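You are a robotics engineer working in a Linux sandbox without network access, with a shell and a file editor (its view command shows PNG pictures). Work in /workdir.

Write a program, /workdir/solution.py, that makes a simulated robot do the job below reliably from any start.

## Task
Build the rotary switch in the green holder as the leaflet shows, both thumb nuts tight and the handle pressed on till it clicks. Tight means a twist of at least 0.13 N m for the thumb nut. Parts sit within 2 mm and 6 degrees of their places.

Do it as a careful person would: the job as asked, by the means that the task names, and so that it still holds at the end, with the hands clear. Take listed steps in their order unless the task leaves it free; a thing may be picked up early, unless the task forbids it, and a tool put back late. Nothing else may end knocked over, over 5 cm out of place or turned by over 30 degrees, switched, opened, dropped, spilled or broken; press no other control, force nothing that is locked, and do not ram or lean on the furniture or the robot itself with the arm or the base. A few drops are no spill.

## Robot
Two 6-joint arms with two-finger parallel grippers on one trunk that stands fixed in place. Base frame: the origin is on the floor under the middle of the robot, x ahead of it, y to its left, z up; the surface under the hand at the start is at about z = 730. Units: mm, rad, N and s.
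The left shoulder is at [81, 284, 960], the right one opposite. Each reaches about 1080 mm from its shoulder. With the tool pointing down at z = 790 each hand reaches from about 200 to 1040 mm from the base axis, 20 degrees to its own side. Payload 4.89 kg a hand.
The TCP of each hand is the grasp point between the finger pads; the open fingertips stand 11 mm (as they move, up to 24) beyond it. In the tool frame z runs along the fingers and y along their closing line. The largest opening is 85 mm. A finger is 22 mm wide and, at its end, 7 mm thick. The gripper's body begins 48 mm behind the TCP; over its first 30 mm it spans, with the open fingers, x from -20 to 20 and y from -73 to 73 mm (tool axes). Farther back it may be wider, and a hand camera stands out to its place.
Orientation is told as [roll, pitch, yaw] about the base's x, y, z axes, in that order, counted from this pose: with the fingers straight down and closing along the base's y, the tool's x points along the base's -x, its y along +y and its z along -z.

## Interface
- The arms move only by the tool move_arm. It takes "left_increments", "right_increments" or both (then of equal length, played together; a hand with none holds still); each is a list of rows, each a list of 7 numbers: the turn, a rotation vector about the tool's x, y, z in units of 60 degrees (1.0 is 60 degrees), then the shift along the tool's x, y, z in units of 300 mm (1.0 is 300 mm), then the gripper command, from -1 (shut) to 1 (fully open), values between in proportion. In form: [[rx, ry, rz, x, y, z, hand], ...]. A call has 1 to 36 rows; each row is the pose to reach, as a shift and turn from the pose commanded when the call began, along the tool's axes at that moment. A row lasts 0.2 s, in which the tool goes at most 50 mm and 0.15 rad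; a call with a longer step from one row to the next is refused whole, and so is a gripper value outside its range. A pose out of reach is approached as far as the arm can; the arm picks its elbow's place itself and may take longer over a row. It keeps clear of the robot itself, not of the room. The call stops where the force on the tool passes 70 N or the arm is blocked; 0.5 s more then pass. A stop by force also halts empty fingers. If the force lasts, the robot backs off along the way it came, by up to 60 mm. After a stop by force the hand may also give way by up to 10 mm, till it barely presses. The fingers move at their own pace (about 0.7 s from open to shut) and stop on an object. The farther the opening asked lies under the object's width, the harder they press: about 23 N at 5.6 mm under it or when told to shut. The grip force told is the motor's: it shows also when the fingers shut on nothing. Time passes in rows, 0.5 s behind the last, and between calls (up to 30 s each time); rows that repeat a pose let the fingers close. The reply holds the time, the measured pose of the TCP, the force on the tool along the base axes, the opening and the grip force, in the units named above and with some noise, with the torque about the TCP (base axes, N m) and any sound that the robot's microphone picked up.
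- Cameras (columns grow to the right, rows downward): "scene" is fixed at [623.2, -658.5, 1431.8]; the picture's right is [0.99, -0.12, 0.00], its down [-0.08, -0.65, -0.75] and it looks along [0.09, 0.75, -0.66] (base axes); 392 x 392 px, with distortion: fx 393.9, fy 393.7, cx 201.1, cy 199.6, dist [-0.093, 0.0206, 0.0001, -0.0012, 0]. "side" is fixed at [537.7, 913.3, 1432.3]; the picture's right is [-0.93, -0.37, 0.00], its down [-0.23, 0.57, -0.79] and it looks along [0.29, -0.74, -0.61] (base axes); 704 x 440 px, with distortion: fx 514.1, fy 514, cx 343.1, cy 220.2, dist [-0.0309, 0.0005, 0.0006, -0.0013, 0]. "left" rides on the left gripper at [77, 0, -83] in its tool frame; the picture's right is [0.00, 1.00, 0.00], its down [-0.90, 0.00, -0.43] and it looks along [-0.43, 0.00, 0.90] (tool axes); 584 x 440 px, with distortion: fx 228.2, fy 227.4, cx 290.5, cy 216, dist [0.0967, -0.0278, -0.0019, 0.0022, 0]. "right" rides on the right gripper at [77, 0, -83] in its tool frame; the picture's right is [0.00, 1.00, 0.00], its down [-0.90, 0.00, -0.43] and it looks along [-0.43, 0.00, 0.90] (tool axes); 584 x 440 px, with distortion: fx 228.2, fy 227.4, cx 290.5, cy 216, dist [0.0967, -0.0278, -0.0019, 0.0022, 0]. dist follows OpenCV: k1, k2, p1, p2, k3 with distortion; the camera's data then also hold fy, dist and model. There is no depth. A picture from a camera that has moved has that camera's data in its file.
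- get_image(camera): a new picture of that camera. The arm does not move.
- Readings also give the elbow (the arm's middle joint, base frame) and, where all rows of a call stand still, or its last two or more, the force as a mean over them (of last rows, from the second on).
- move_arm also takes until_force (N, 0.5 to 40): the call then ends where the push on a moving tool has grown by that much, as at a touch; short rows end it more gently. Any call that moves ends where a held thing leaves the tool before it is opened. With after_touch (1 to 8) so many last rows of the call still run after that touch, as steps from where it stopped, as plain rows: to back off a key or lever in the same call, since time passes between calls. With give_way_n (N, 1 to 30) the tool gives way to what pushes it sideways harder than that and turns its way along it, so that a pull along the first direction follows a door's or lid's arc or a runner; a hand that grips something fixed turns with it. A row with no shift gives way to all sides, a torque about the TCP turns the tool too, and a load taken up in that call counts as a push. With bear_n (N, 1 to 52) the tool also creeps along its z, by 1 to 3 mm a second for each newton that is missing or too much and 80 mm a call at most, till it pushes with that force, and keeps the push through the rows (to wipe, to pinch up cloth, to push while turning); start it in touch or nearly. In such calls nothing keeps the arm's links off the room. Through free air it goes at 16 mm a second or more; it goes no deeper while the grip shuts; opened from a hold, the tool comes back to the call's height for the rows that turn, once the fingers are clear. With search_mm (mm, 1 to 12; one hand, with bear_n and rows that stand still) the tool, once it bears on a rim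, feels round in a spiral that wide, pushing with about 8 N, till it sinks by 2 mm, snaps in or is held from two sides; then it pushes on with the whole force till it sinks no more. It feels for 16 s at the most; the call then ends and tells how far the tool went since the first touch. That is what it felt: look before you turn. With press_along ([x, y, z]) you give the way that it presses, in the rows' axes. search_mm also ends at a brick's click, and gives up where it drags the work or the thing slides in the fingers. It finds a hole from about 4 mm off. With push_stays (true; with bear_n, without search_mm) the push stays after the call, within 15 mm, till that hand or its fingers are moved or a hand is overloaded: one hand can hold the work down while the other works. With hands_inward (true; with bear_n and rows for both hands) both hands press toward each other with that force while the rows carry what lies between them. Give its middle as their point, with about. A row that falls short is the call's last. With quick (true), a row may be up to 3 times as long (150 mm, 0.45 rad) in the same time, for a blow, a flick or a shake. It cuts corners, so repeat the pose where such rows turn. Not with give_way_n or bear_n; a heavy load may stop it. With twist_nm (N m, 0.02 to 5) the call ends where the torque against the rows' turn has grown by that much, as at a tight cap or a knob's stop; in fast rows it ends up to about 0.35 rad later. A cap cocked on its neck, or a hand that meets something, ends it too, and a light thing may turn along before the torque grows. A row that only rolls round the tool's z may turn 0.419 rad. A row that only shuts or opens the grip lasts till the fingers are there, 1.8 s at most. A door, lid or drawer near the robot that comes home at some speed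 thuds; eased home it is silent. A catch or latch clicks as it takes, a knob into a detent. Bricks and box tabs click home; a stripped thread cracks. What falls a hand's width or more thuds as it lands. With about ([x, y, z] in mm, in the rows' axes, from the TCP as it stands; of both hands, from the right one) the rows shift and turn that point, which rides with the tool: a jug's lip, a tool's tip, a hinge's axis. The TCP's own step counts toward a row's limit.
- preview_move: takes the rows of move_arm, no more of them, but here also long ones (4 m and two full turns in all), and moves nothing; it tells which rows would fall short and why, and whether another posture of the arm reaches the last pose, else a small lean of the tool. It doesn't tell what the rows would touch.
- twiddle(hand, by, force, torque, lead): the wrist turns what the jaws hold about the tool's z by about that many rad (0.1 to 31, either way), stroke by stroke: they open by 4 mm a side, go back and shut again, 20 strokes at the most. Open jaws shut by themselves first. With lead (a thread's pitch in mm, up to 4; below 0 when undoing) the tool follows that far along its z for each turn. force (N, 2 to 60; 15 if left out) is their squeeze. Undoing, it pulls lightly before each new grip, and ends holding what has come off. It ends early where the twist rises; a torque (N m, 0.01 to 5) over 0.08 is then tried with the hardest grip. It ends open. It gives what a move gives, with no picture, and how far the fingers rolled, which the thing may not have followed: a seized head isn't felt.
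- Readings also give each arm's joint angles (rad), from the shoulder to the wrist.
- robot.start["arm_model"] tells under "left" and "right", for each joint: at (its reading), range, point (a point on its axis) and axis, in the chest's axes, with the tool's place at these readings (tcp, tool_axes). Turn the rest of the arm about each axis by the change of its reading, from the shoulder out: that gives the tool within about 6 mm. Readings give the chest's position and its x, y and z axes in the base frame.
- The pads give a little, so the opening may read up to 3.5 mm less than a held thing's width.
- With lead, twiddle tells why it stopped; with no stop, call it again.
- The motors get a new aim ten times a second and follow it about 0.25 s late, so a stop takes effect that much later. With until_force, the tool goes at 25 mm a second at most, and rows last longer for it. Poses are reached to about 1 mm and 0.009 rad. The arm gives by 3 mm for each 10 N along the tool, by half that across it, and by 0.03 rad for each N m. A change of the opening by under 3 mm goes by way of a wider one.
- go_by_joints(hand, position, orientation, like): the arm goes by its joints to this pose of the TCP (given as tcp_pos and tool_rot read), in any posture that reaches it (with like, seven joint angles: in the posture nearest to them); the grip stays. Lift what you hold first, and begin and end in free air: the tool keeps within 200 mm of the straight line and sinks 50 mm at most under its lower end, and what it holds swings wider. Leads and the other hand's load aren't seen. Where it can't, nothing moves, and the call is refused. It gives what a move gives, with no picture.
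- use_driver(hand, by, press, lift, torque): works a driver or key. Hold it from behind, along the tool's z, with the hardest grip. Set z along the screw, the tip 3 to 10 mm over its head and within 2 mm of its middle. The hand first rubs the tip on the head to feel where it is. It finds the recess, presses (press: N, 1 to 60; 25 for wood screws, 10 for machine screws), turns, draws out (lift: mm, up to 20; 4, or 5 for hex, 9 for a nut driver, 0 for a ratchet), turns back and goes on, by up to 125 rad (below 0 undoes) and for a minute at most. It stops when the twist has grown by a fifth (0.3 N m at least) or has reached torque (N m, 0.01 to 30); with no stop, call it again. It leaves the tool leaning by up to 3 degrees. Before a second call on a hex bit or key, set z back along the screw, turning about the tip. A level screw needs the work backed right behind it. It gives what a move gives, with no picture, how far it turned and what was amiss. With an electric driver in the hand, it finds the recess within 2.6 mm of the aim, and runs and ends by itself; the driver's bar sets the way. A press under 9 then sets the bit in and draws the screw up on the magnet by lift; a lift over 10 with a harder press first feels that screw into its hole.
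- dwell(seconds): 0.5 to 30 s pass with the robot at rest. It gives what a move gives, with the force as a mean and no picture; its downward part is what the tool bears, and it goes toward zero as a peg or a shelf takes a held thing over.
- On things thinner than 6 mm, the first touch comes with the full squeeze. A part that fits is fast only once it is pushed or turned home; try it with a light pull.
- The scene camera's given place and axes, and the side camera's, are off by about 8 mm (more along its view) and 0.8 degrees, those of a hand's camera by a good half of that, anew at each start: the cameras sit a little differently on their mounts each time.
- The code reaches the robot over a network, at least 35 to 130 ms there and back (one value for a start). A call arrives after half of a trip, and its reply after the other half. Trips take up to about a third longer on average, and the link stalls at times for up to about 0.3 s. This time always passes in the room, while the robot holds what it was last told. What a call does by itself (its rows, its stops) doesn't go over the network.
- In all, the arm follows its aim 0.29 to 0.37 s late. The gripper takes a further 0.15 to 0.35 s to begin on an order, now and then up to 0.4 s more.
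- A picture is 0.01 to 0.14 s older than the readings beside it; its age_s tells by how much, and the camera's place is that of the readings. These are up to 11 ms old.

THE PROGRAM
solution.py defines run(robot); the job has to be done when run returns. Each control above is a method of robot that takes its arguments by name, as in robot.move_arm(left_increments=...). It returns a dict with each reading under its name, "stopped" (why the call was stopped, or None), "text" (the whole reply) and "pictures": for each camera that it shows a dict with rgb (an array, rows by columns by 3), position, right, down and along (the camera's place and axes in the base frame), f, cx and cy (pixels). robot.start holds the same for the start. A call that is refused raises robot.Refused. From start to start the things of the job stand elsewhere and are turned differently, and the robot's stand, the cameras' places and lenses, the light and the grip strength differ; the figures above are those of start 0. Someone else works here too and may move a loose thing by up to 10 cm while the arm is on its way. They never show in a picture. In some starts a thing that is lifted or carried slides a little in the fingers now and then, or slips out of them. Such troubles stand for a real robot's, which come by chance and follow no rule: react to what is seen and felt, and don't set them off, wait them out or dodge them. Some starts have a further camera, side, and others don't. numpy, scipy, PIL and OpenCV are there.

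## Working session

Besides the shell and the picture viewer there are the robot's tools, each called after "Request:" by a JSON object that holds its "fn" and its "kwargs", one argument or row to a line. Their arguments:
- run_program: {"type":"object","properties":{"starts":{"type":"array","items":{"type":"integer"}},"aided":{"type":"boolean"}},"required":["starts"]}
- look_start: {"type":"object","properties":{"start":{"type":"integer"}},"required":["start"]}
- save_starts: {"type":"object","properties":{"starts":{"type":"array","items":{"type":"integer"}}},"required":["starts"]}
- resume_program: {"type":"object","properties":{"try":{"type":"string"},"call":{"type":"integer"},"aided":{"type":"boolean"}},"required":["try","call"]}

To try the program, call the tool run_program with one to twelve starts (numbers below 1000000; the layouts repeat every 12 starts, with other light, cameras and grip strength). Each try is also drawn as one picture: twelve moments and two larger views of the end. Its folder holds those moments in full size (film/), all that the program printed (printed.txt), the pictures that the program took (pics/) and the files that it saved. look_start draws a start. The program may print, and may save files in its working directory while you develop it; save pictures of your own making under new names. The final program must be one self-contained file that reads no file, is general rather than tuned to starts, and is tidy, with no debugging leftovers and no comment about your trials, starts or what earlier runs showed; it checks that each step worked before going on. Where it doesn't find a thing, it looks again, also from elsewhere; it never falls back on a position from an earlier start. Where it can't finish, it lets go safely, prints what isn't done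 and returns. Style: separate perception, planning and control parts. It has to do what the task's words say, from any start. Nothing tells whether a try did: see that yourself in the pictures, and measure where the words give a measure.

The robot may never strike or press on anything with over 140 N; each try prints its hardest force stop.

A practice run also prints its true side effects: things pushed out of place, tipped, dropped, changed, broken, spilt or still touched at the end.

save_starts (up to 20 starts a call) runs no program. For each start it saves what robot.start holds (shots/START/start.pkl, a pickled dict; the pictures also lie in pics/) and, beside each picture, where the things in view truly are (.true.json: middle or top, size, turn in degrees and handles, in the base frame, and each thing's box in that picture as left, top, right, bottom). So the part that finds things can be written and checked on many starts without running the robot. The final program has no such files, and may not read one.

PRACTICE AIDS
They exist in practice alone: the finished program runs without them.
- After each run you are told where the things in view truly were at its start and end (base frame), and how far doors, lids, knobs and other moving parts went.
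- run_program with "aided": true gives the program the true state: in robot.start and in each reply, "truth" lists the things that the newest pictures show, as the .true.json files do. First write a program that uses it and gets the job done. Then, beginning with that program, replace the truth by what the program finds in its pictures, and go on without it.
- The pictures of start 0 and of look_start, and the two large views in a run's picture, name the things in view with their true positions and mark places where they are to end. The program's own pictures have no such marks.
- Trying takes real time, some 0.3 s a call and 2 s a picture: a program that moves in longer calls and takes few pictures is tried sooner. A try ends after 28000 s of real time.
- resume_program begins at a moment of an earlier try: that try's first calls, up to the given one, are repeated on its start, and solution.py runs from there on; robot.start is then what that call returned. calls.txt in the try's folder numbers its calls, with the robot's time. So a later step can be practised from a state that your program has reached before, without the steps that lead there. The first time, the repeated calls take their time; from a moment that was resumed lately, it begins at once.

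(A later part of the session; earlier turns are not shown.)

View /workdir/tmp/scenes.png

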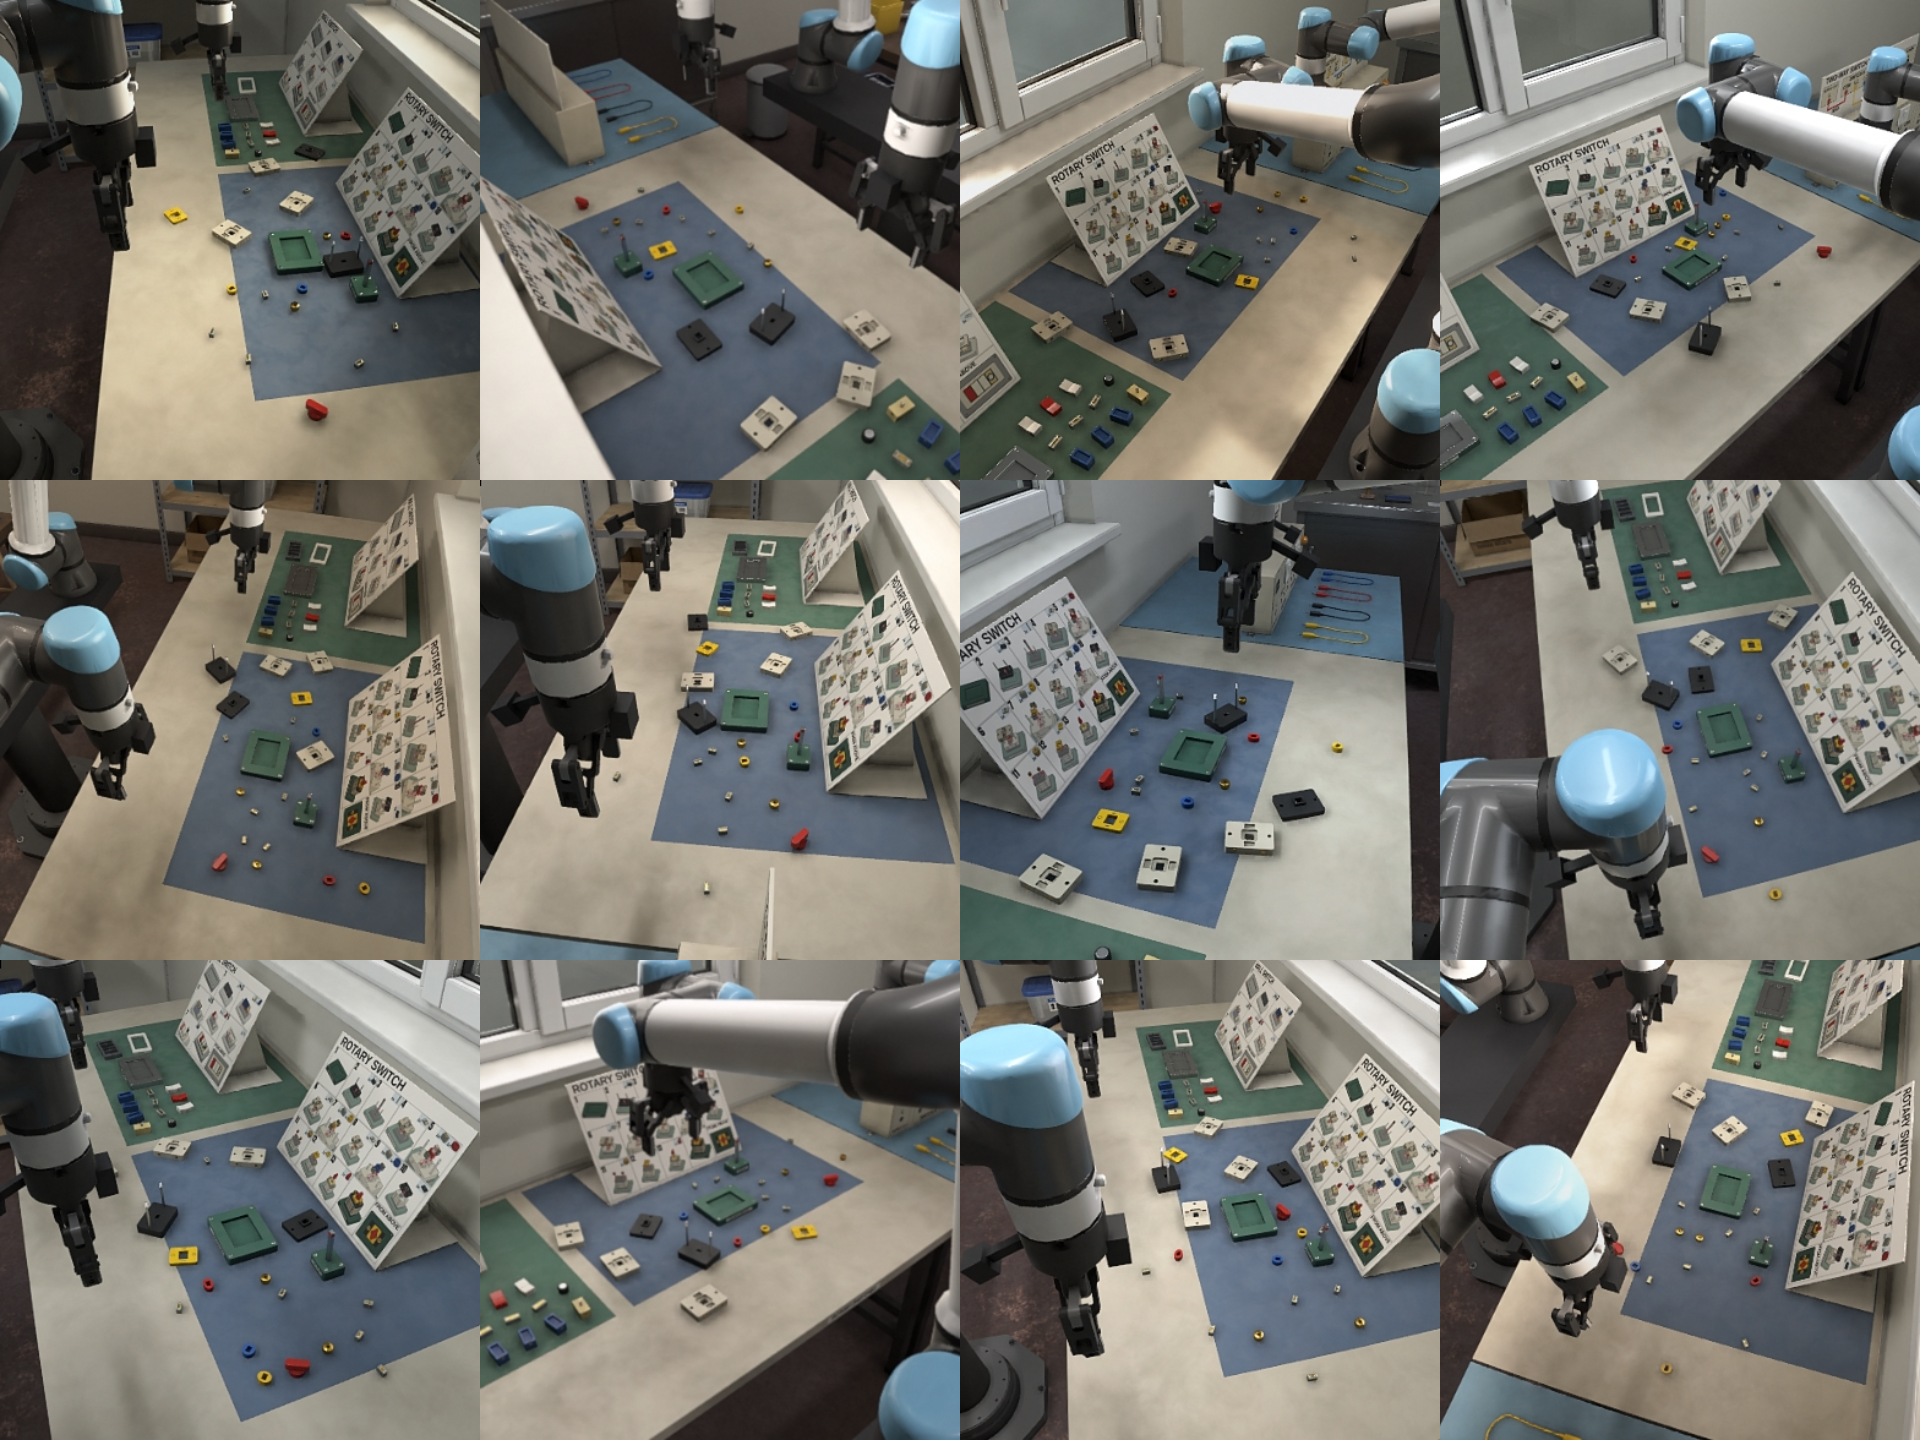

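```bash
cd /workdir; python3 -c "
import json,glob
for i in range(12):
    T={}
    for f in glob.glob(f'shots/{i}/pics/*.true.json'):
        for t in json.load(open(f))['things']:
            T[(t['name'],tuple(t['centre']))]=t
    print('START',i)
    for k in sorted(T):
        t=T[k]; print('  ',t['name'],t['centre'],t['size'],t['yaw'],t['tilt'],{a:b for a,b in t.items() if a not in ('name','centre','size','yaw','tilt','foot_top_z','box')} or '')
" | head -230
```

```text
START 0
   blue cam [833.0, -7.0, 735.0] [22.0, 20.0, 11.0] -33.0 0 
   contact bridge [641.0, -97.0, 735.0] [16.0, 9.0, 11.0] 67.0 0 
   contact bridge [699.0, -164.0, 735.0] [16.0, 9.0, 11.0] -95.0 0 
   contact bridge [754.0, -15.0, 735.0] [16.0, 9.0, 11.0] 95.0 0 
   contact bridge [766.0, 355.0, 735.0] [16.0, 9.0, 11.0] 19.0 0 
   contact bridge [891.0, -202.0, 735.0] [16.0, 9.0, 11.0] -154.0 0 
   contact bridge [985.0, -131.0, 735.0] [16.0, 9.0, 11.0] 76.0 0 
   contact deck [708.0, 185.0, 737.0] [76.0, 56.0, 15.0] 130.0 0 
   contact deck [830.0, 462.0, 737.0] [76.0, 56.0, 15.0] 13.0 0 
   contact deck [882.0, 282.0, 737.0] [76.0, 56.0, 15.0] -133.0 0 
   flat spindle [955.0, -30.0, 778.0] [10.0, 7.0, 88.0] -90.0 0 
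   front plate [976.0, 531.0, 738.0] [76.0, 56.0, 17.0] -42.0 0 
   marking plate [582.0, 276.0, 734.0] [40.0, 52.0, 8.0] -152.0 0 
   rear plate [935.0, 50.0, 771.0] [76.0, 56.0, 81.0] 5.0 0 
   red cam [969.0, 144.0, 735.0] [24.0, 17.0, 11.0] 146.0 0 
   yellow cam [689.0, 9.0, 735.0] [19.0, 22.0, 11.0] -154.0 0 
START 1
   blue cam [883.0, -30.0, 735.0] [22.0, 20.0, 11.0] 18.0 0 
   contact bridge [657.0, 25.0, 735.0] [16.0, 9.0, 11.0] -159.0 0 
   contact bridge [701.0, -63.0, 735.0] [16.0, 9.0, 11.0] -177.0 0 
   contact bridge [729.0, -147.0, 735.0] [16.0, 9.0, 11.0] 74.0 0 
   contact bridge [753.0, -311.0, 735.0] [16.0, 9.0, 11.0] 129.0 0 
   contact bridge [818.0, -196.0, 735.0] [16.0, 9.0, 11.0] -47.0 0 
   contact bridge [897.0, -218.0, 735.0] [16.0, 9.0, 11.0] 160.0 0 
   contact deck [623.0, 342.0, 737.0] [76.0, 56.0, 15.0] -94.0 0 
   contact deck [725.0, 413.0, 737.0] [76.0, 56.0, 15.0] -145.0 0 
   contact deck [889.0, 379.0, 737.0] [76.0, 56.0, 15.0] -171.0 0 
   flat spindle [905.0, -80.0, 778.0] [10.0, 7.0, 88.0] -90.0 0 
   front plate [888.0, 172.0, 738.0] [76.0, 56.0, 17.0] 91.0 0 
   marking plate [820.0, -79.0, 734.0] [40.0, 52.0, 8.0] 82.0 0 
   rear plate [757.0, 225.0, 771.0] [76.0, 56.0, 81.0] 14.0 0 
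   red cam [743.0, -198.0, 735.0] [24.0, 17.0, 11.0] 49.0 0 
   yellow cam [598.0, -95.0, 735.0] [19.0, 22.0, 11.0] 2.0 0 
START 2
   blue cam [537.0, -190.0, 735.0] [22.0, 20.0, 11.0] 43.0 0 
   contact bridge [349.0, -163.0, 735.0] [16.0, 9.0, 11.0] -50.0 0 
   contact bridge [384.0, -251.0, 735.0] [16.0, 9.0, 11.0] 59.0 0 
   contact bridge [537.0, -35.0, 735.0] [16.0, 9.0, 11.0] -147.0 0 
   contact bridge [563.0, -116.0, 735.0] [16.0, 9.0, 11.0] -67.0 0 
   contact bridge [595.0, -100.0, 735.0] [16.0, 9.0, 11.0] 151.0 0 
   contact bridge [866.0, -223.0, 735.0] [16.0, 9.0, 11.0] 52.0 0 
   contact deck [573.0, 352.0, 737.0] [76.0, 56.0, 15.0] 46.0 0 
   contact deck [755.0, 41.0, 737.0] [76.0, 56.0, 15.0] 13.0 0 
   contact deck [831.0, 441.0, 737.0] [76.0, 56.0, 15.0] 80.0 0 
   flat spindle [755.0, -80.0, 778.0] [10.0, 7.0, 88.0] -90.0 0 
   front plate [743.0, 202.0, 738.0] [76.0, 56.0, 17.0] 161.0 0 
   marking plate [540.0, 67.0, 734.0] [40.0, 52.0, 8.0] -75.0 0 
   rear plate [706.0, 354.0, 771.0] [76.0, 56.0, 81.0] 150.0 0 
   red cam [670.0, 199.0, 735.0] [24.0, 17.0, 11.0] 89.0 0 
   yellow cam [583.0, -354.0, 735.0] [19.0, 22.0, 11.0] 126.0 0 
START 3
   blue cam [976.0, -170.0, 735.0] [22.0, 20.0, 11.0] -38.0 0 
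   contact bridge [601.0, 45.0, 735.0] [16.0, 9.0, 11.0] 45.0 0 
   contact bridge [740.0, -153.0, 735.0] [16.0, 9.0, 11.0] 158.0 0 
   contact bridge [760.0, 62.0, 735.0] [16.0, 9.0, 11.0] 98.0 0 
   contact bridge [811.0, -46.0, 735.0] [16.0, 9.0, 11.0] -156.0 0 
   contact bridge [858.0, 279.0, 735.0] [16.0, 9.0, 11.0] -105.0 0 
   contact bridge [893.0, 140.0, 735.0] [16.0, 9.0, 11.0] 20.0 0 
   contact deck [656.0, 134.0, 737.0] [76.0, 56.0, 15.0] 142.0 0 
   contact deck [756.0, 338.0, 737.0] [76.0, 56.0, 15.0] 31.0 0 
   contact deck [902.0, 517.0, 737.0] [76.0, 56.0, 15.0] -168.0 0 
   flat spindle [905.0, 20.0, 778.0] [10.0, 7.0, 88.0] -90.0 0 
   front plate [893.0, 349.0, 738.0] [76.0, 56.0, 17.0] -160.0 0 
   marking plate [877.0, 90.0, 734.0] [40.0, 52.0, 8.0] 105.0 0 
   rear plate [598.0, 310.0, 771.0] [76.0, 56.0, 81.0] -65.0 0 
   red cam [928.0, 234.0, 735.0] [24.0, 17.0, 11.0] 139.0 0 
   yellow cam [882.0, -80.0, 735.0] [19.0, 22.0, 11.0] 107.0 0 
START 4
   blue cam [899.0, 53.0, 735.0] [22.0, 20.0, 11.0] 108.0 0 
   contact bridge [683.0, -19.0, 735.0] [16.0, 9.0, 11.0] -58.0 0 
   contact bridge [789.0, -268.0, 735.0] [16.0, 9.0, 11.0] 94.0 0 
   contact bridge [795.0, -199.0, 735.0] [16.0, 9.0, 11.0] -15.0 0 
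   contact bridge [836.0, 76.0, 735.0] [16.0, 9.0, 11.0] 85.0 0 
   contact bridge [838.0, -273.0, 735.0] [16.0, 9.0, 11.0] 57.0 0 
   contact bridge [853.0, -147.0, 735.0] [16.0, 9.0, 11.0] 84.0 0 
   contact deck [756.0, 257.0, 737.0] [76.0, 56.0, 15.0] 163.0 0 
   contact deck [875.0, 302.0, 737.0] [76.0, 56.0, 15.0] -63.0 0 
   contact deck [905.0, -22.0, 737.0] [76.0, 56.0, 15.0] 42.0 0 
   flat spindle [905.0, -180.0, 778.0] [10.0, 7.0, 88.0] -90.0 0 
   front plate [673.0, 92.0, 738.0] [76.0, 56.0, 17.0] -117.0 0 
   marking plate [846.0, 156.0, 734.0] [40.0, 52.0, 8.0] -72.0 0 
   rear plate [609.0, 206.0, 771.0] [76.0, 56.0, 81.0] -39.0 0 
   red cam [975.0, -314.0, 735.0] [24.0, 17.0, 11.0] 9.0 0 
   yellow cam [1045.0, -316.0, 735.0] [19.0, 22.0, 11.0] -145.0 0 
START 5
   blue cam [848.0, 34.0, 735.0] [22.0, 20.0, 11.0] 77.0 0 
   contact bridge [506.0, -214.0, 735.0] [16.0, 9.0, 11.0] -103.0 0 
   contact bridge [656.0, -161.0, 735.0] [16.0, 9.0, 11.0] 26.0 0 
   contact bridge [682.0, -126.0, 735.0] [16.0, 9.0, 11.0] 167.0 0 
   contact bridge [708.0, -427.0, 735.0] [16.0, 9.0, 11.0] 100.0 0 
   contact bridge [722.0, -317.0, 735.0] [16.0, 9.0, 11.0] -166.0 0 
   contact bridge [726.0, -240.0, 735.0] [16.0, 9.0, 11.0] 71.0 0 
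   contact deck [620.0, 97.0, 737.0] [76.0, 56.0, 15.0] 4.0 0 
   contact deck [805.0, 187.0, 737.0] [76.0, 56.0, 15.0] 67.0 0 
   contact deck [858.0, 356.0, 737.0] [76.0, 56.0, 15.0] -148.0 0 
   flat spindle [855.0, -130.0, 778.0] [10.0, 7.0, 88.0] -90.0 0 
   front plate [580.0, 378.0, 738.0] [76.0, 56.0, 17.0] -79.0 0 
   marking plate [624.0, 247.0, 734.0] [40.0, 52.0, 8.0] -28.0 0 
   rear plate [636.0, -32.0, 771.0] [76.0, 56.0, 81.0] -46.0 0 
   red cam [858.0, -66.0, 735.0] [24.0, 17.0, 11.0] 66.0 0 
   yellow cam [748.0, -150.0, 735.0] [19.0, 22.0, 11.0] 18.0 0 
START 6
   blue cam [611.0, 184.0, 735.0] [22.0, 20.0, 11.0] -7.0 0 
   contact bridge [706.0, 183.0, 735.0] [16.0, 9.0, 11.0] 8.0 0 
   contact bridge [712.0, 153.0, 735.0] [16.0, 9.0, 11.0] 75.0 0 
   contact bridge [736.0, -142.0, 735.0] [16.0, 9.0, 11.0] -171.0 0 
   contact bridge [780.0, 17.0, 735.0] [16.0, 9.0, 11.0] 36.0 0 
   contact bridge [800.0, -181.0, 735.0] [16.0, 9.0, 11.0] -64.0 0 
   contact bridge [905.0, -179.0, 735.0] [16.0, 9.0, 11.0] -95.0 0 
   contact deck [491.0, 236.0, 737.0] [76.0, 56.0, 15.0] 12.0 0 
   contact deck [606.0, 332.0, 737.0] [76.0, 56.0, 15.0] -80.0 0 
   contact deck [751.0, 398.0, 737.0] [76.0, 56.0, 15.0] -10.0 0 
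   flat spindle [755.0, -80.0, 778.0] [10.0, 7.0, 88.0] -90.0 0 
   front plate [428.0, 136.0, 738.0] [76.0, 56.0, 17.0] 30.0 0 
   marking plate [719.0, 261.0, 734.0] [40.0, 52.0, 8.0] 92.0 0 
   rear plate [613.0, -81.0, 771.0] [76.0, 56.0, 81.0] 60.0 0 
   red cam [543.0, -32.0, 735.0] [24.0, 17.0, 11.0] -179.0 0 
   yellow cam [378.0, -48.0, 735.0] [19.0, 22.0, 11.0] 61.0 0 
START 7
   blue cam [690.0, 44.0, 735.0] [22.0, 20.0, 11.0] 144.0 0 
   contact bridge [675.0, -168.0, 735.0] [16.0, 9.0, 11.0] 12.0 0 
   contact bridge [707.0, -59.0, 735.0] [16.0, 9.0, 11.0] 165.0 0 
   contact bridge [808.0, -113.0, 735.0] [16.0, 9.0, 11.0] -157.0 0 
   contact bridge [814.0, -153.0, 735.0] [16.0, 9.0, 11.0] -48.0 0 
   contact bridge [858.0, -80.0, 735.0] [16.0, 9.0, 11.0] 46.0 0 
   contact bridge [880.0, 17.0, 735.0] [16.0, 9.0, 11.0] 46.0 0 
   contact deck [593.0, 270.0, 737.0] [76.0, 56.0, 15.0] -60.0 0 
   contact deck [821.0, 269.0, 737.0] [76.0, 56.0, 15.0] -53.0 0 
   contact deck [1048.0, 318.0, 737.0] [76.0, 56.0, 15.0] 43.0 0 
   flat spindle [905.0, -130.0, 778.0] [10.0, 7.0, 88.0] -90.0 0 
   front plate [777.0, 160.0, 738.0] [76.0, 56.0, 17.0] 84.0 0 
   marking plate [933.0, 239.0, 734.0] [40.0, 52.0, 8.0] -101.0 0 
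   rear plate [670.0, 134.0, 771.0] [76.0, 56.0, 81.0] -41.0 0 
   red cam [653.0, -15.0, 735.0] [24.0, 17.0, 11.0] -4.0 0 
   yellow cam [783.0, -374.0, 735.0] [19.0, 22.0, 11.0] -95.0 0 
START 8
   blue cam [754.0, -242.0, 735.0] [22.0, 20.0, 11.0] 38.0 0 
   contact bridge [677.0, -118.0, 735.0] [16.0, 9.0, 11.0] 64.0 0 
   contact bridge [851.0, -159.0, 735.0] [16.0, 9.0, 11.0] 39.0 0 
   contact bridge [855.0, 256.0, 735.0] [16.0, 9.0, 11.0] 95.0 0 
   contact bridge [929.0, -355.0, 735.0] [16.0, 9.0, 11.0] 100.0 0 
   contact bridge [929.0, -286.0, 735.0] [16.0, 9.0, 11.0] 29.0 0 
   contact bridge [977.0, -235.0, 735.0] [16.0, 9.0, 11.0] 141.0 0 
   contact deck [619.0, 313.0, 737.0] [76.0, 56.0, 15.0] 110.0 0 
   contact deck [795.0, 331.0, 737.0] [76.0, 56.0, 15.0] 141.0 0 
   contact deck [946.0, 231.0, 737.0] [76.0, 56.0, 15.0] -31.0 0 
   flat spindle [955.0, -130.0, 778.0] [10.0, 7.0, 88.0] -90.0 0 
   front plate [965.0, -19.0, 738.0] [76.0, 56.0, 17.0] 11.0 0 
   marking plate [720.0, -5.0, 734.0] [40.0, 52.0, 8.0] 71.0 0 
   rear plate [700.0, 106.0, 771.0] [76.0, 56.0, 81.0] -131.0 0 
   red cam [739.0, -90.0, 735.0] [24.0, 17.0, 11.0] 88.0 0 
   yellow cam [758.0, -296.0, 735.0] [19.0, 22.0, 11.0] 43.0 0 
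START 9
   blue cam [820.0, 207.0, 735.0] [22.0, 20.0, 11.0] -66.0 0 
   contact bridge [687.0, 3.0, 735.0] [16.0, 9.0, 11.0] 47.0 0 
   contact bridge [753.0, 8.0, 735.0] [16.0, 9.0, 11.0] 64.0 0 
   contact bridge [808.0, -31.0, 735.0] [16.0, 9.0, 11.0] -86.0 0 
   contact bridge [891.0, 48.0, 735.0] [16.0, 9.0, 11.0] -74.0 0 
   contact bridge [905.0, 108.0, 735.0] [16.0, 9.0, 11.0] 160.0 0 
   contact bridge [918.0, -244.0, 735.0] [16.0, 9.0, 11.0] 38.0 0 
   contact deck [565.0, 349.0, 737.0] [76.0, 56.0, 15.0] 92.0 0 
   contact deck [767.0, 413.0, 737.0] [76.0, 56.0, 15.0] -5.0 0 
   contact deck [920.0, 450.0, 737.0] [76.0, 56.0, 15.0] 160.0 0 
   flat spindle [905.0, -30.0, 778.0] [10.0, 7.0, 88.0] -90.0 0 
   front plate [843.0, 295.0, 738.0] [76.0, 56.0, 17.0] -53.0 0 
   marking plate [598.0, 35.0, 734.0] [40.0, 52.0, 8.0] -28.0 0 
   rear plate [686.0, 266.0, 771.0] [76.0, 56.0, 81.0] -165.0 0 
   red cam [666.0, 175.0, 735.0] [24.0, 17.0, 11.0] 147.0 0 
   yellow cam [660.0, 97.0, 735.0] [19.0, 22.0, 11.0] 68.0 0 
START 10
   blue cam [865.0, -177.0, 735.0] [22.0, 20.0, 11.0] -15.0 0 
   contact bridge [600.0, -148.0, 735.0] [16.0, 9.0, 11.0] 2.0 0 
   contact bridge [699.0, -306.0, 735.0] [16.0, 9.0, 11.0] 59.0 0 
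   contact bridge [843.0, -430.0, 735.0] [16.0, 9.0, 11.0] 177.0 0 
   contact bridge [866.0, -278.0, 735.0] [16.0, 9.0, 11.0] -118.0 0 
   contact bridge [955.0, -273.0, 735.0] [16.0, 9.0, 11.0] 53.0 0 
   contact bridge [985.0, -122.0, 735.0] [16.0, 9.0, 11.0] 40.0 0 
   contact deck [728.0, -17.0, 737.0] [76.0, 56.0, 15.0] -95.0 0 
   contact deck [828.0, 308.0, 737.0] [76.0, 56.0, 15.0] -129.0 0 
   contact deck [868.0, 117.0, 737.0] [76.0, 56.0, 15.0] -135.0 0 
   flat spindle [955.0, -180.0, 778.0] [10.0, 7.0, 88.0] -90.0 0 
   front plate [968.0, 79.0, 738.0] [76.0, 56.0, 17.0] -78.0 0 
   marking plate [719.0, 210.0, 734.0] [40.0, 52.0, 8.0] 37.0 0 
   rear plate [681.0, 119.0, 771.0] [76.0, 56.0, 81.0] 95.0 0 
   red cam [670.0, -121.0, 735.0] [24.0, 17.0, 11.0] 67.0 0 
   yellow cam [940.0, -118.0, 735.0] [19.0, 22.0, 11.0] 151.0 0 
START 11
   blue cam [647.0, -237.0, 735.0] [22.0, 20.0, 11.0] -17.0 0 
   contact bridge [687.0, -258.0, 735.0] [16.0, 9.0, 11.0] 86.0 0 
   contact bridge [699.0, -60.0, 735.0] [16.0, 9.0, 11.0] 167.0 0 
   contact bridge [756.0, -206.0, 735.0] [16.0, 9.0, 11.0] -177.0 0 
   contact bridge [824.0, -100.0, 735.0] [16.0, 9.0, 11.0] 65.0 0 
   contact bridge [873.0, -27.0, 735.0] [16.0, 9.0, 11.0] -112.0 0 
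   contact bridge [917.0, -332.0, 735.0] [16.0, 9.0, 11.0] 126.0 0 
   contact deck [619.0, 270.0, 737.0] [76.0, 56.0, 15.0] -19.0 0 
   contact deck [755.0, 184.0, 737.0] [76.0, 56.0, 15.0] 57.0 0 
   contact deck [972.0, 306.0, 737.0] [76.0, 56.0, 15.0] -101.0 0 
   flat spindle [905.0, -130.0, 778.0] [10.0, 7.0, 88.0] -90.0 0 
   front plate [909.0, 95.0, 738.0] [76.0, 56.0, 17.0] -68.0 0 
   marking plate [915.0, 210.0, 734.0] [40.0, 52.0, 8.0] 123.0 0 
   rear plate [620.0, 74.0, 771.0] [76.0, 56.0, 81.0] 92.0 0 
   red cam [908.0, -195.0, 735.0] [24.0, 17.0, 11.0] -133.0 0 
   yellow cam [779.0, -425.0, 735.0] [19.0, 22.0, 11.0] 93.0 0 
```

```bash
cd /workdir; python3 -c "
import pickle,json,cv2,numpy as np
s=pickle.load(open(f'shots/1/start.pkl','rb'))
im=s['pictures']['side']['rgb'][:,:,::-1]
cv2.imwrite('tmp/a.png',cv2.resize(im[80:400,200:660],None,fx=3.5,fy=3.5,interpolation=cv2.INTER_CUBIC))
"

```

```text
(no output)
```

View /workdir/tmp/a.png

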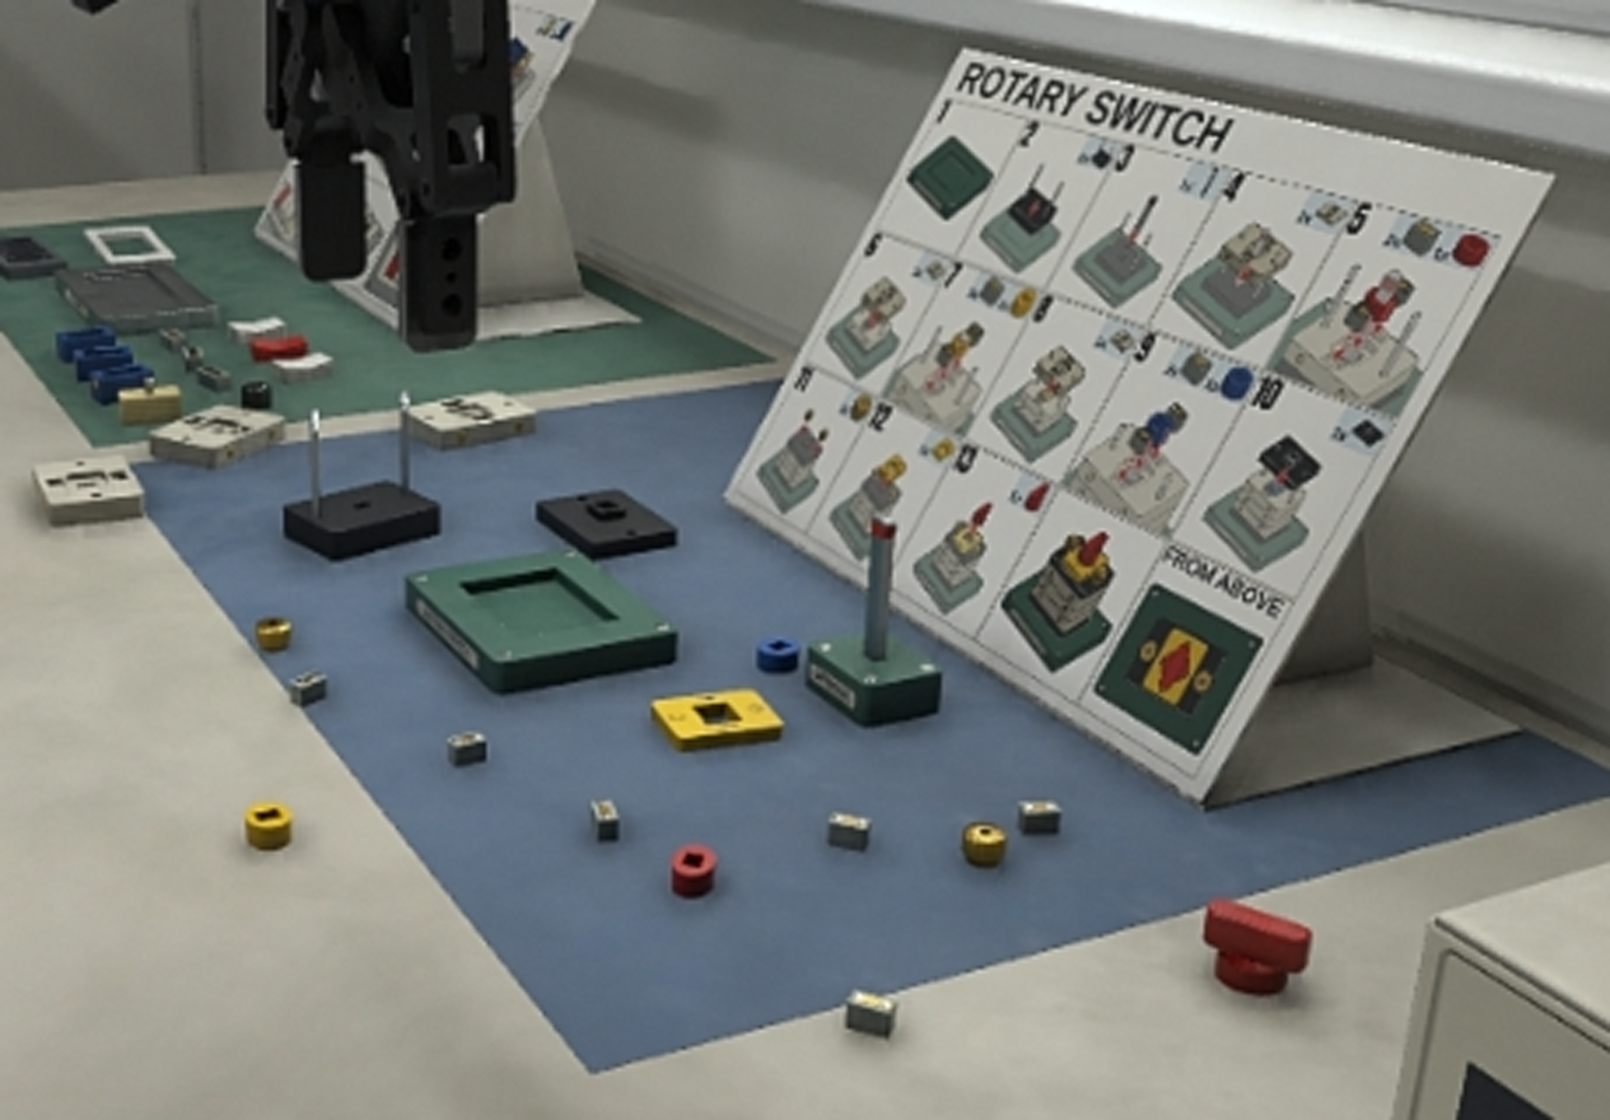

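```bash
cd /workdir; mkdir -p dev; cat > dev/cam.py <<'EOF'
import numpy as np, cv2, json, pickle
def K(p): return np.array([[p['f'],0,p['cx']],[0,p['fy'],p['cy']],[0,0,1.]])
def Rc(p): return np.array([p['right'],p['down'],p['along']],float)
def ray(p,uv):
    n=cv2.undistortPoints(np.array(uv,float).reshape(-1,1,2),K(p),np.array(p['dist'],float)).reshape(-1,2)
    return np.c_[n,np.ones(len(n))]@Rc(p)
def hit(p,uv,z):
    d=ray(p,uv); o=np.array(p['position'],float)
    return o+d*((z-o[2])/d[:,2])[:,None]
def proj(p,X):
    X=np.asarray(X,float).reshape(-1,3)
    c=(X-np.array(p['position']))@Rc(p).T
    return cv2.projectPoints(c,np.zeros(3),np.zeros(3),K(p),np.array(p['dist'],float))[0].reshape(-1,2)
EOF
python3 -c "
import sys; sys.path.insert(0,'dev')
from cam import *
s=pickle.load(open('shots/1/start.pkl','rb'))
p=s['pictures']['side']
b=hit(p,[[407.1,222],[542.9,308.6]],730); print(b)
print('holder',hit(p,np.array([[408,578],[570,550],[677,630],[497,662]])/3.5+[200,80],746))
print('spindle',hit(p,np.array([[880,660]])/3.5+[200,80],752))
for uv,y in (([474.9,93.7],b[0,1]),([644.3,130.9],b[1,1])):
    d=ray(p,[uv])[0]; o=p['position']; print(o+d*(y-o[1])/d[1])
"

```

```text
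[[ 986.73564696  191.32126354  730.        ]
 [ 977.21529788 -229.28674128  730.        ]]
holder [[749.21125033 108.779108   746.        ]
 [843.97919646 111.16663236 746.        ]
 [843.88012432  -8.83592058 746.        ]
 [748.02367449  -7.91124165 746.        ]]
spindle [[906.18552562 -91.04235294 752.        ]]
[1137.61837356  191.32126354  989.77754989]
[1131.46724734 -229.28674128  985.26311063]
```

```bash
cd /workdir; cat > dev/mini.py <<'EOF'
import numpy as np, cv2, pickle, time, os
from scipy.spatial.transform import Rotation as Rot
R0=np.diag([-1.,1,-1])
def rpy(r,p,y): return Rot.from_euler('xyz',[r,p,y]).as_matrix()@R0
class Arm:
    def __init__(s,robot,side,state):
        s.r=robot; s.side=side; s.st=state; s.g=1.0
    def rd(s,k): return s.st['last'][f'{s.side}_{k}']
    @property
    def p(s): return np.array(s.rd('tcp_pos'),float)
    @property
    def R(s): return rpy(*s.rd('tool_rot'))
    def call(s,rows,**kw):
        o=s.r.move_arm(**{f'{s.side}_increments':[[float(x) for x in r] for r in rows]},**kw)
        s.st['last']=o
        return o
    def rows(s,p,R,step=45,n=None):
        d=s.R.T@(np.array(p,float)-s.p); w=Rot.from_matrix(s.R.T@R).as_rotvec()
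        n=n or max(1,int(np.ceil(max(np.linalg.norm(d)/step,np.linalg.norm(w)/0.14))))
        return [list(w*k/n/(np.pi/3))+list(d*k/n/300)+[s.g] for k in range(1,n+1)]
    def go(s,p,R=None,step=45,hold=1,**kw):
        R=s.R if R is None else R
        rows=s.rows(p,R,step)
        while len(rows)+hold>36:
            s.call(rows[:30]); rows=s.rows(p,R,step)
        return s.call(rows+[rows[-1]]*hold,**kw)
    def grip(s,g,n=1):
        s.g=g
        return s.call([[0]*6+[g]]*n)
    def shot(s,name=None):
        o=s.r.get_image(camera=s.side); s.st['last']=o
        pic=o['pictures'][s.side]
        if name: pickle.dump(dict(pic,tcp=s.p,R=s.R,gap=s.rd('finger_gap')),open(name+'.pkl','wb'))
        return pic
def arms(robot):
    st={'last':robot.start}
    return Arm(robot,'left',st),Arm(robot,'right',st)
EOF
cat > dev/e1.py <<'EOF'
def run(robot):
    print(os.getcwd(), os.listdir('.'), os.path.exists('/workdir/dev'), [m for m in dir(robot) if not m.startswith('_')])
    L,Rr=arms(robot)
    n=np.array([0.866,0,-0.5]); up=np.array([0.5,0,0.866])
    Rt=rpy(0,-np.radians(34.5),0)
    print(Rt)
    cam=np.array([77,0,-83.])
    k=0
    for h in (250,165,80):
        for y in (-160,-75,10,95,170)[::(1 if h!=165 else -1)]:
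            c=np.array([988,y,730])+up*(h+12)-n*140
            p=c-Rt@cam
            if k==0:
                o=Rr.go(p-n*60,Rt); print(o['text'],list(o['pictures']))
            o=Rr.go(p,Rt)
            print(k,np.round(p,1),Rr.p,Rr.rd('tool_rot'),o['stopped'],o['time'])
            Rr.shot(f'leaf{k}'); k+=1
    print(Rr.st['last']['text'])
    Rr.go(p-n*150,Rt)
EOF
cat dev/mini.py dev/e1.py > solution.py
```

```text
(no output)
```

Request:
{"fn": "run_program", "kwargs": {
  "starts": [1]
}}

```text
start 1: the program crashed; ended at 4 s after 3 calls; force stops 0; side effects: none; picture: runs/003_start1/film.png
truly, at the start (base frame, mm): rear plate middle [757.0, 225.0, 771.0], turned 14.0 degrees; flat spindle middle [905.0, -80.0, 778.0], turned -90.0 degrees; contact deck middle [623.0, 342.0, 737.0], turned -94.0 degrees; red cam middle [743.0, -198.0, 735.0], turned 49.0 degrees; contact bridge middle [701.0, -63.0, 735.0], turned -177.0 degrees; contact bridge middle [753.0, -311.0, 735.0], turned 129.0 degrees; contact deck middle [725.0, 413.0, 737.0], turned -145.0 degrees; yellow cam middle [598.0, -95.0, 735.0], turned 2.0 degrees; contact bridge middle [657.0, 25.0, 735.0], turned -159.0 degrees; contact bridge middle [818.0, -196.0, 735.0], turned -47.0 degrees; contact deck middle [889.0, 379.0, 737.0], turned -171.0 degrees; blue cam middle [883.0, -30.0, 735.0], turned 18.0 degrees; contact bridge middle [729.0, -147.0, 735.0], turned 74.0 degrees; contact bridge middle [897.0, -218.0, 735.0], turned 160.0 degrees; front plate middle [888.0, 172.0, 738.0], turned 91.0 degrees; marking plate middle [820.0, -79.0, 734.0], turned 82.0 degrees
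truly, at the end (base frame, mm): rear plate middle [757.0, 225.0, 771.0], turned 14.0 degrees; flat spindle middle [905.0, -80.0, 778.0], turned -90.0 degrees; contact deck middle [623.0, 342.0, 737.0], turned -94.0 degrees; red cam middle [743.0, -198.0, 735.0], turned 49.0 degrees; contact bridge middle [701.0, -63.0, 735.0], turned -177.0 degrees; contact bridge middle [753.0, -311.0, 735.0], turned 129.0 degrees; contact deck middle [725.0, 413.0, 737.0], turned -145.0 degrees; yellow cam middle [598.0, -95.0, 735.0], turned 2.0 degrees; contact bridge middle [657.0, 25.0, 735.0], turned -159.0 degrees; contact bridge middle [818.0, -196.0, 735.0], turned -47.0 degrees; contact deck middle [889.0, 379.0, 737.0], turned -171.0 degrees; blue cam middle [883.0, -30.0, 735.0], turned 18.0 degrees; contact bridge middle [729.0, -147.0, 735.0], turned 74.0 degrees; contact bridge middle [897.0, -218.0, 735.0], turned 160.0 degrees; front plate middle [888.0, 172.0, 738.0], turned 91.0 degrees; marking plate middle [820.0, -79.0, 734.0], turned 82.0 degrees
/workdir/runs/003_start1 ['.link', 'solution.py', 'printed.txt', 'pics'] True ['Refused', 'start']
[[-0.82412619  0.          0.56640624]
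 [ 0.          1.          0.        ]
 [-0.56640624  0.         -0.82412619]]
time: 3.2
left_tcp_pos: [702.5, 386.3, 1038.5]
left_tool_rot: [0.0, 0.0, 0.0]
left_wrist_force: [0.4, 0.0, 0.5]
left_torque: [-0.02, -0.01, 0.01]
left_finger_gap: 85.0
left_finger_force: 0.0
left_joint angles: [-0.157, 0.349, 0.0, 1.424, 1.773, 1.571, -0.157]
left_elbow: [202.8, 435.9, 1359.5]
right_tcp_pos: [1035.2, -164.2, 1030.3]
right_tool_rot: [0.002, -0.576, -0.005]
right_wrist_force: [-0.1, -0.1, 0.2]
right_torque: [0.0, 0.0, -0.03]
right_finger_gap: 85.3
right_finger_force: 0.1
right_joint angles: [0.141, 1.281, 0.0, 0.037, 1.89, 1.649, 0.124]
right_elbow: [459.3, -355.7, 1081.9]
right hand out of reach, approached as far as the arm can: row 11 (row 11: joint 3 at its end (1 is at the shoulder); short by 22.0 mm and 0.017 rad)
right joints allow a turn about the tool's z of: [2.793, -3.142]
chest position: [-0.1, -0.1, 960.1]
chest axes: [[1.0, 0.0, 0.0], [0.0, 1.0, 0.0], [0.0, 0.0, 1.0]] []
0 [1108.2 -160.  1002.1] [1036.1 -164.8 1029.5] [0.002, -0.578, -0.005] None 4.1
Traceback (most recent call last):
  File "solution.py", line 54, in run
    Rr.shot(f'leaf{k}'); k+=1
    ~~~~~~~^^^^^^^^^^^^
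  File "solution.py", line 33, in shot
    if name: pickle.dump(dict(pic,tcp=s.p,R=s.R,gap=s.rd('finger_gap')),open(name+'.pkl','wb'))
                                      ^^^
  File "solution.py", line 10, in p
    def p(s): return np.array(s.rd('tcp_pos'),float)
                              ~~~~^^^^^^^^^^^
  File "solution.py", line 8, in rd
    def rd(s,k): return s.st['last'][f'{s.side}_{k}']
                        ~~~~~~~~~~~~^^^^^^^^^^^^^^^^^
KeyError: 'right_tcp_pos'
```

Request:
{"fn": "run_program", "kwargs": {
  "starts": [2]
}}

```text
start 2: the program ran to its end; ended at 27 s after 32 calls; force stops 0; side effects: none; picture: runs/004_start2/film.png
truly, at the start (base frame, mm): rear plate middle [706.0, 354.0, 771.0], turned 150.0 degrees; flat spindle middle [755.0, -80.0, 778.0], turned -90.0 degrees; contact deck middle [573.0, 352.0, 737.0], turned 46.0 degrees; red cam middle [670.0, 199.0, 735.0], turned 89.0 degrees; contact bridge middle [563.0, -116.0, 735.0], turned -67.0 degrees; contact bridge middle [349.0, -163.0, 735.0], turned -50.0 degrees; contact deck middle [755.0, 41.0, 737.0], turned 13.0 degrees; yellow cam middle [583.0, -354.0, 735.0], turned 126.0 degrees; contact bridge middle [866.0, -223.0, 735.0], turned 52.0 degrees; contact bridge middle [595.0, -100.0, 735.0], turned 151.0 degrees; contact deck middle [831.0, 441.0, 737.0], turned 80.0 degrees; blue cam middle [537.0, -190.0, 735.0], turned 43.0 degrees; contact bridge middle [384.0, -251.0, 735.0], turned 59.0 degrees; contact bridge middle [537.0, -35.0, 735.0], turned -147.0 degrees; front plate middle [743.0, 202.0, 738.0], turned 161.0 degrees; marking plate middle [540.0, 67.0, 734.0], turned -75.0 degrees
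truly, at the end (base frame, mm): rear plate middle [706.0, 354.0, 771.0], turned 150.0 degrees; flat spindle middle [755.0, -80.0, 778.0], turned -90.0 degrees; contact deck middle [573.0, 352.0, 737.0], turned 46.0 degrees; red cam middle [670.0, 199.0, 735.0], turned 89.0 degrees; contact bridge middle [563.0, -116.0, 735.0], turned -67.0 degrees; contact bridge middle [349.0, -163.0, 735.0], turned -50.0 degrees; contact deck middle [755.0, 41.0, 737.0], turned 13.0 degrees; yellow cam middle [583.0, -354.0, 735.0], turned 126.0 degrees; contact bridge middle [866.0, -223.0, 735.0], turned 52.0 degrees; contact bridge middle [595.0, -100.0, 735.0], turned 151.0 degrees; contact deck middle [831.0, 441.0, 737.0], turned 80.0 degrees; blue cam middle [537.0, -190.0, 735.0], turned 43.0 degrees; contact bridge middle [384.0, -251.0, 735.0], turned 59.0 degrees; contact bridge middle [537.0, -35.0, 735.0], turned -147.0 degrees; front plate middle [743.0, 202.0, 738.0], turned 161.0 degrees; marking plate middle [540.0, 67.0, 734.0], turned -75.0 degrees
[[-0.82412619  0.          0.56640624]
 [ 0.          1.          0.        ]
 [-0.56640624  0.         -0.82412619]]
time: 2.6
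left_tcp_pos: [551.6, 97.8, 1037.6]
left_tool_rot: [0.0, 0.0, 0.0]
left_wrist_force: [0.0, 0.6, -1.2]
left_torque: [-0.01, 0.03, 0.01]
left_finger_gap: 85.0
left_finger_force: 0.1
left_joint angles: [0.349, 0.218, 0.0, 1.597, 1.815, 1.571, 0.349]
left_elbow: [143.9, 382.2, 1375.7]
right_tcp_pos: [907.3, -161.5, 1033.3]
right_tool_rot: [-0.004, -0.602, 0.002]
right_wrist_force: [0.7, 0.2, 0.1]
right_torque: [-0.02, -0.02, -0.01]
right_finger_gap: 84.9
right_finger_force: 0.0
right_joint angles: [0.171, 0.726, 0.0, 1.105, 2.428, 1.67, 0.14]
right_elbow: [334.6, -364.6, 1278.8]
right joints allow a turn about the tool's z of: [2.793, -3.142]
chest position: [0.0, -0.0, 960.0]
chest axes: [[1.0, 0.0, 0.0], [0.0, 1.0, 0.0], [0.0, 0.0, 1.0]] []
0 [ 958.2 -160.  1002.1] [ 958.3 -158.8 1000.2] [0.0, -0.604, 0.0] None 3.9
1 [ 958.2  -75.  1002.1] [ 956.2  -73.9 1004.5] [0.0, -0.604, 0.0] None 5.5
2 [ 958.2   10.  1002.1] [ 959.2    9.9 1001.9] [0.0, -0.601, 0.001] None 7.0
3 [ 958.2   95.  1002.1] [ 957.5   41.9 1003.4] [0.002, -0.602, 0.002] None 8.4
4 [ 958.2  170.  1002.1] [ 956.6   44.4 1003.1] [0.003, -0.604, 0.002] None 9.5
5 [915.7 170.  928.5] [950.3  60.2 993.7] [0.005, -0.608, 0.002] None 10.5
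6 [915.7  95.  928.5] [914.5  95.8 928.6] [0.004, -0.602, -0.007] None 11.9
7 [915.7  10.  928.5] [916.3   9.2 926.8] [0.003, -0.602, 0.002] None 13.3
8 [915.7 -75.  928.5] [914.9 -76.1 929.5] [0.002, -0.602, 0.002] None 14.8
9 [ 915.7 -160.   928.5] [ 914.3 -161.2  929.5] [0.002, -0.602, -0.005] None 16.3
10 [ 873.2 -160.   854.9] [ 875.2 -158.   855.3] [-0.004, -0.6, 0.005] None 17.8
11 [873.2 -75.  854.9] [871.8 -72.7 851.7] [-0.003, -0.606, -0.002] None 19.2
12 [873.2  10.  854.9] [875.5   7.  852.4] [-0.002, -0.602, 0.0] None 21.5
13 [873.2  95.  854.9] [873.8  93.9 854.4] [-0.002, -0.602, 0.0] None 22.9
14 [873.2 170.  854.9] [871.8 170.6 856.7] [0.0, -0.601, 0.001] None 24.3
taken ['stopped', 'text', 'taken', 'pictures']
```

```bash
cd /workdir; ls runs/004_start2 runs/004_start2/pics; cat runs/004_start2/calls.txt | head -20; python3 -c "
import pickle,cv2,numpy as np
ims=[]
for k in (0,1,2,6,7,8,11,12,13):
    p=pickle.load(open(f'runs/004_start2/leaf{k}.pkl','rb'))
    ims.append(p['rgb'][::-1,::-1,::-1])
cv2.imwrite('tmp/a.png',np.vstack([np.hstack(ims[r*3:r*3+3]) for r in range(3)]))
"

```

```text
runs/004_start2:
calls.txt
film
film.png
leaf0.pkl
leaf1.pkl
leaf10.pkl
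leaf11.pkl
leaf12.pkl
leaf13.pkl
leaf14.pkl
leaf2.pkl
leaf3.pkl
leaf4.pkl
leaf5.pkl
leaf6.pkl
leaf7.pkl
leaf8.pkl
leaf9.pkl
pics
printed.txt
solution.py

runs/004_start2/pics:
000_left.json
000_left.png
000_right.json
000_right.png
000_scene.json
000_scene.png
000_side.json
000_side.png
003_right.json
003_right.png
006_right.json
006_right.png
008_right.json
008_right.png
010_right.json
010_right.png
012_right.json
012_right.png
014_right.json
014_right.png
017_right.json
017_right.png
019_right.json
019_right.png
021_right.json
021_right.png
024_right.json
024_right.png
026_right.json
026_right.png
028_right.json
028_right.png
031_right.json
031_right.png
033_right.json
033_right.png
035_right.json
035_right.png
1 2.6 s move_arm
2 3.9 s move_arm
3 4.0 s get_image
4 5.5 s move_arm
5 5.7 s get_image
6 7.0 s move_arm
7 7.1 s get_image
8 8.4 s move_arm
9 8.6 s get_image
10 9.5 s move_arm
11 9.6 s get_image
12 10.5 s move_arm
13 10.5 s get_image
14 11.9 s move_arm
15 12.0 s get_image
16 13.3 s move_arm
17 13.4 s get_image
18 14.8 s move_arm
19 14.9 s get_image
20 16.3 s move_arm
```

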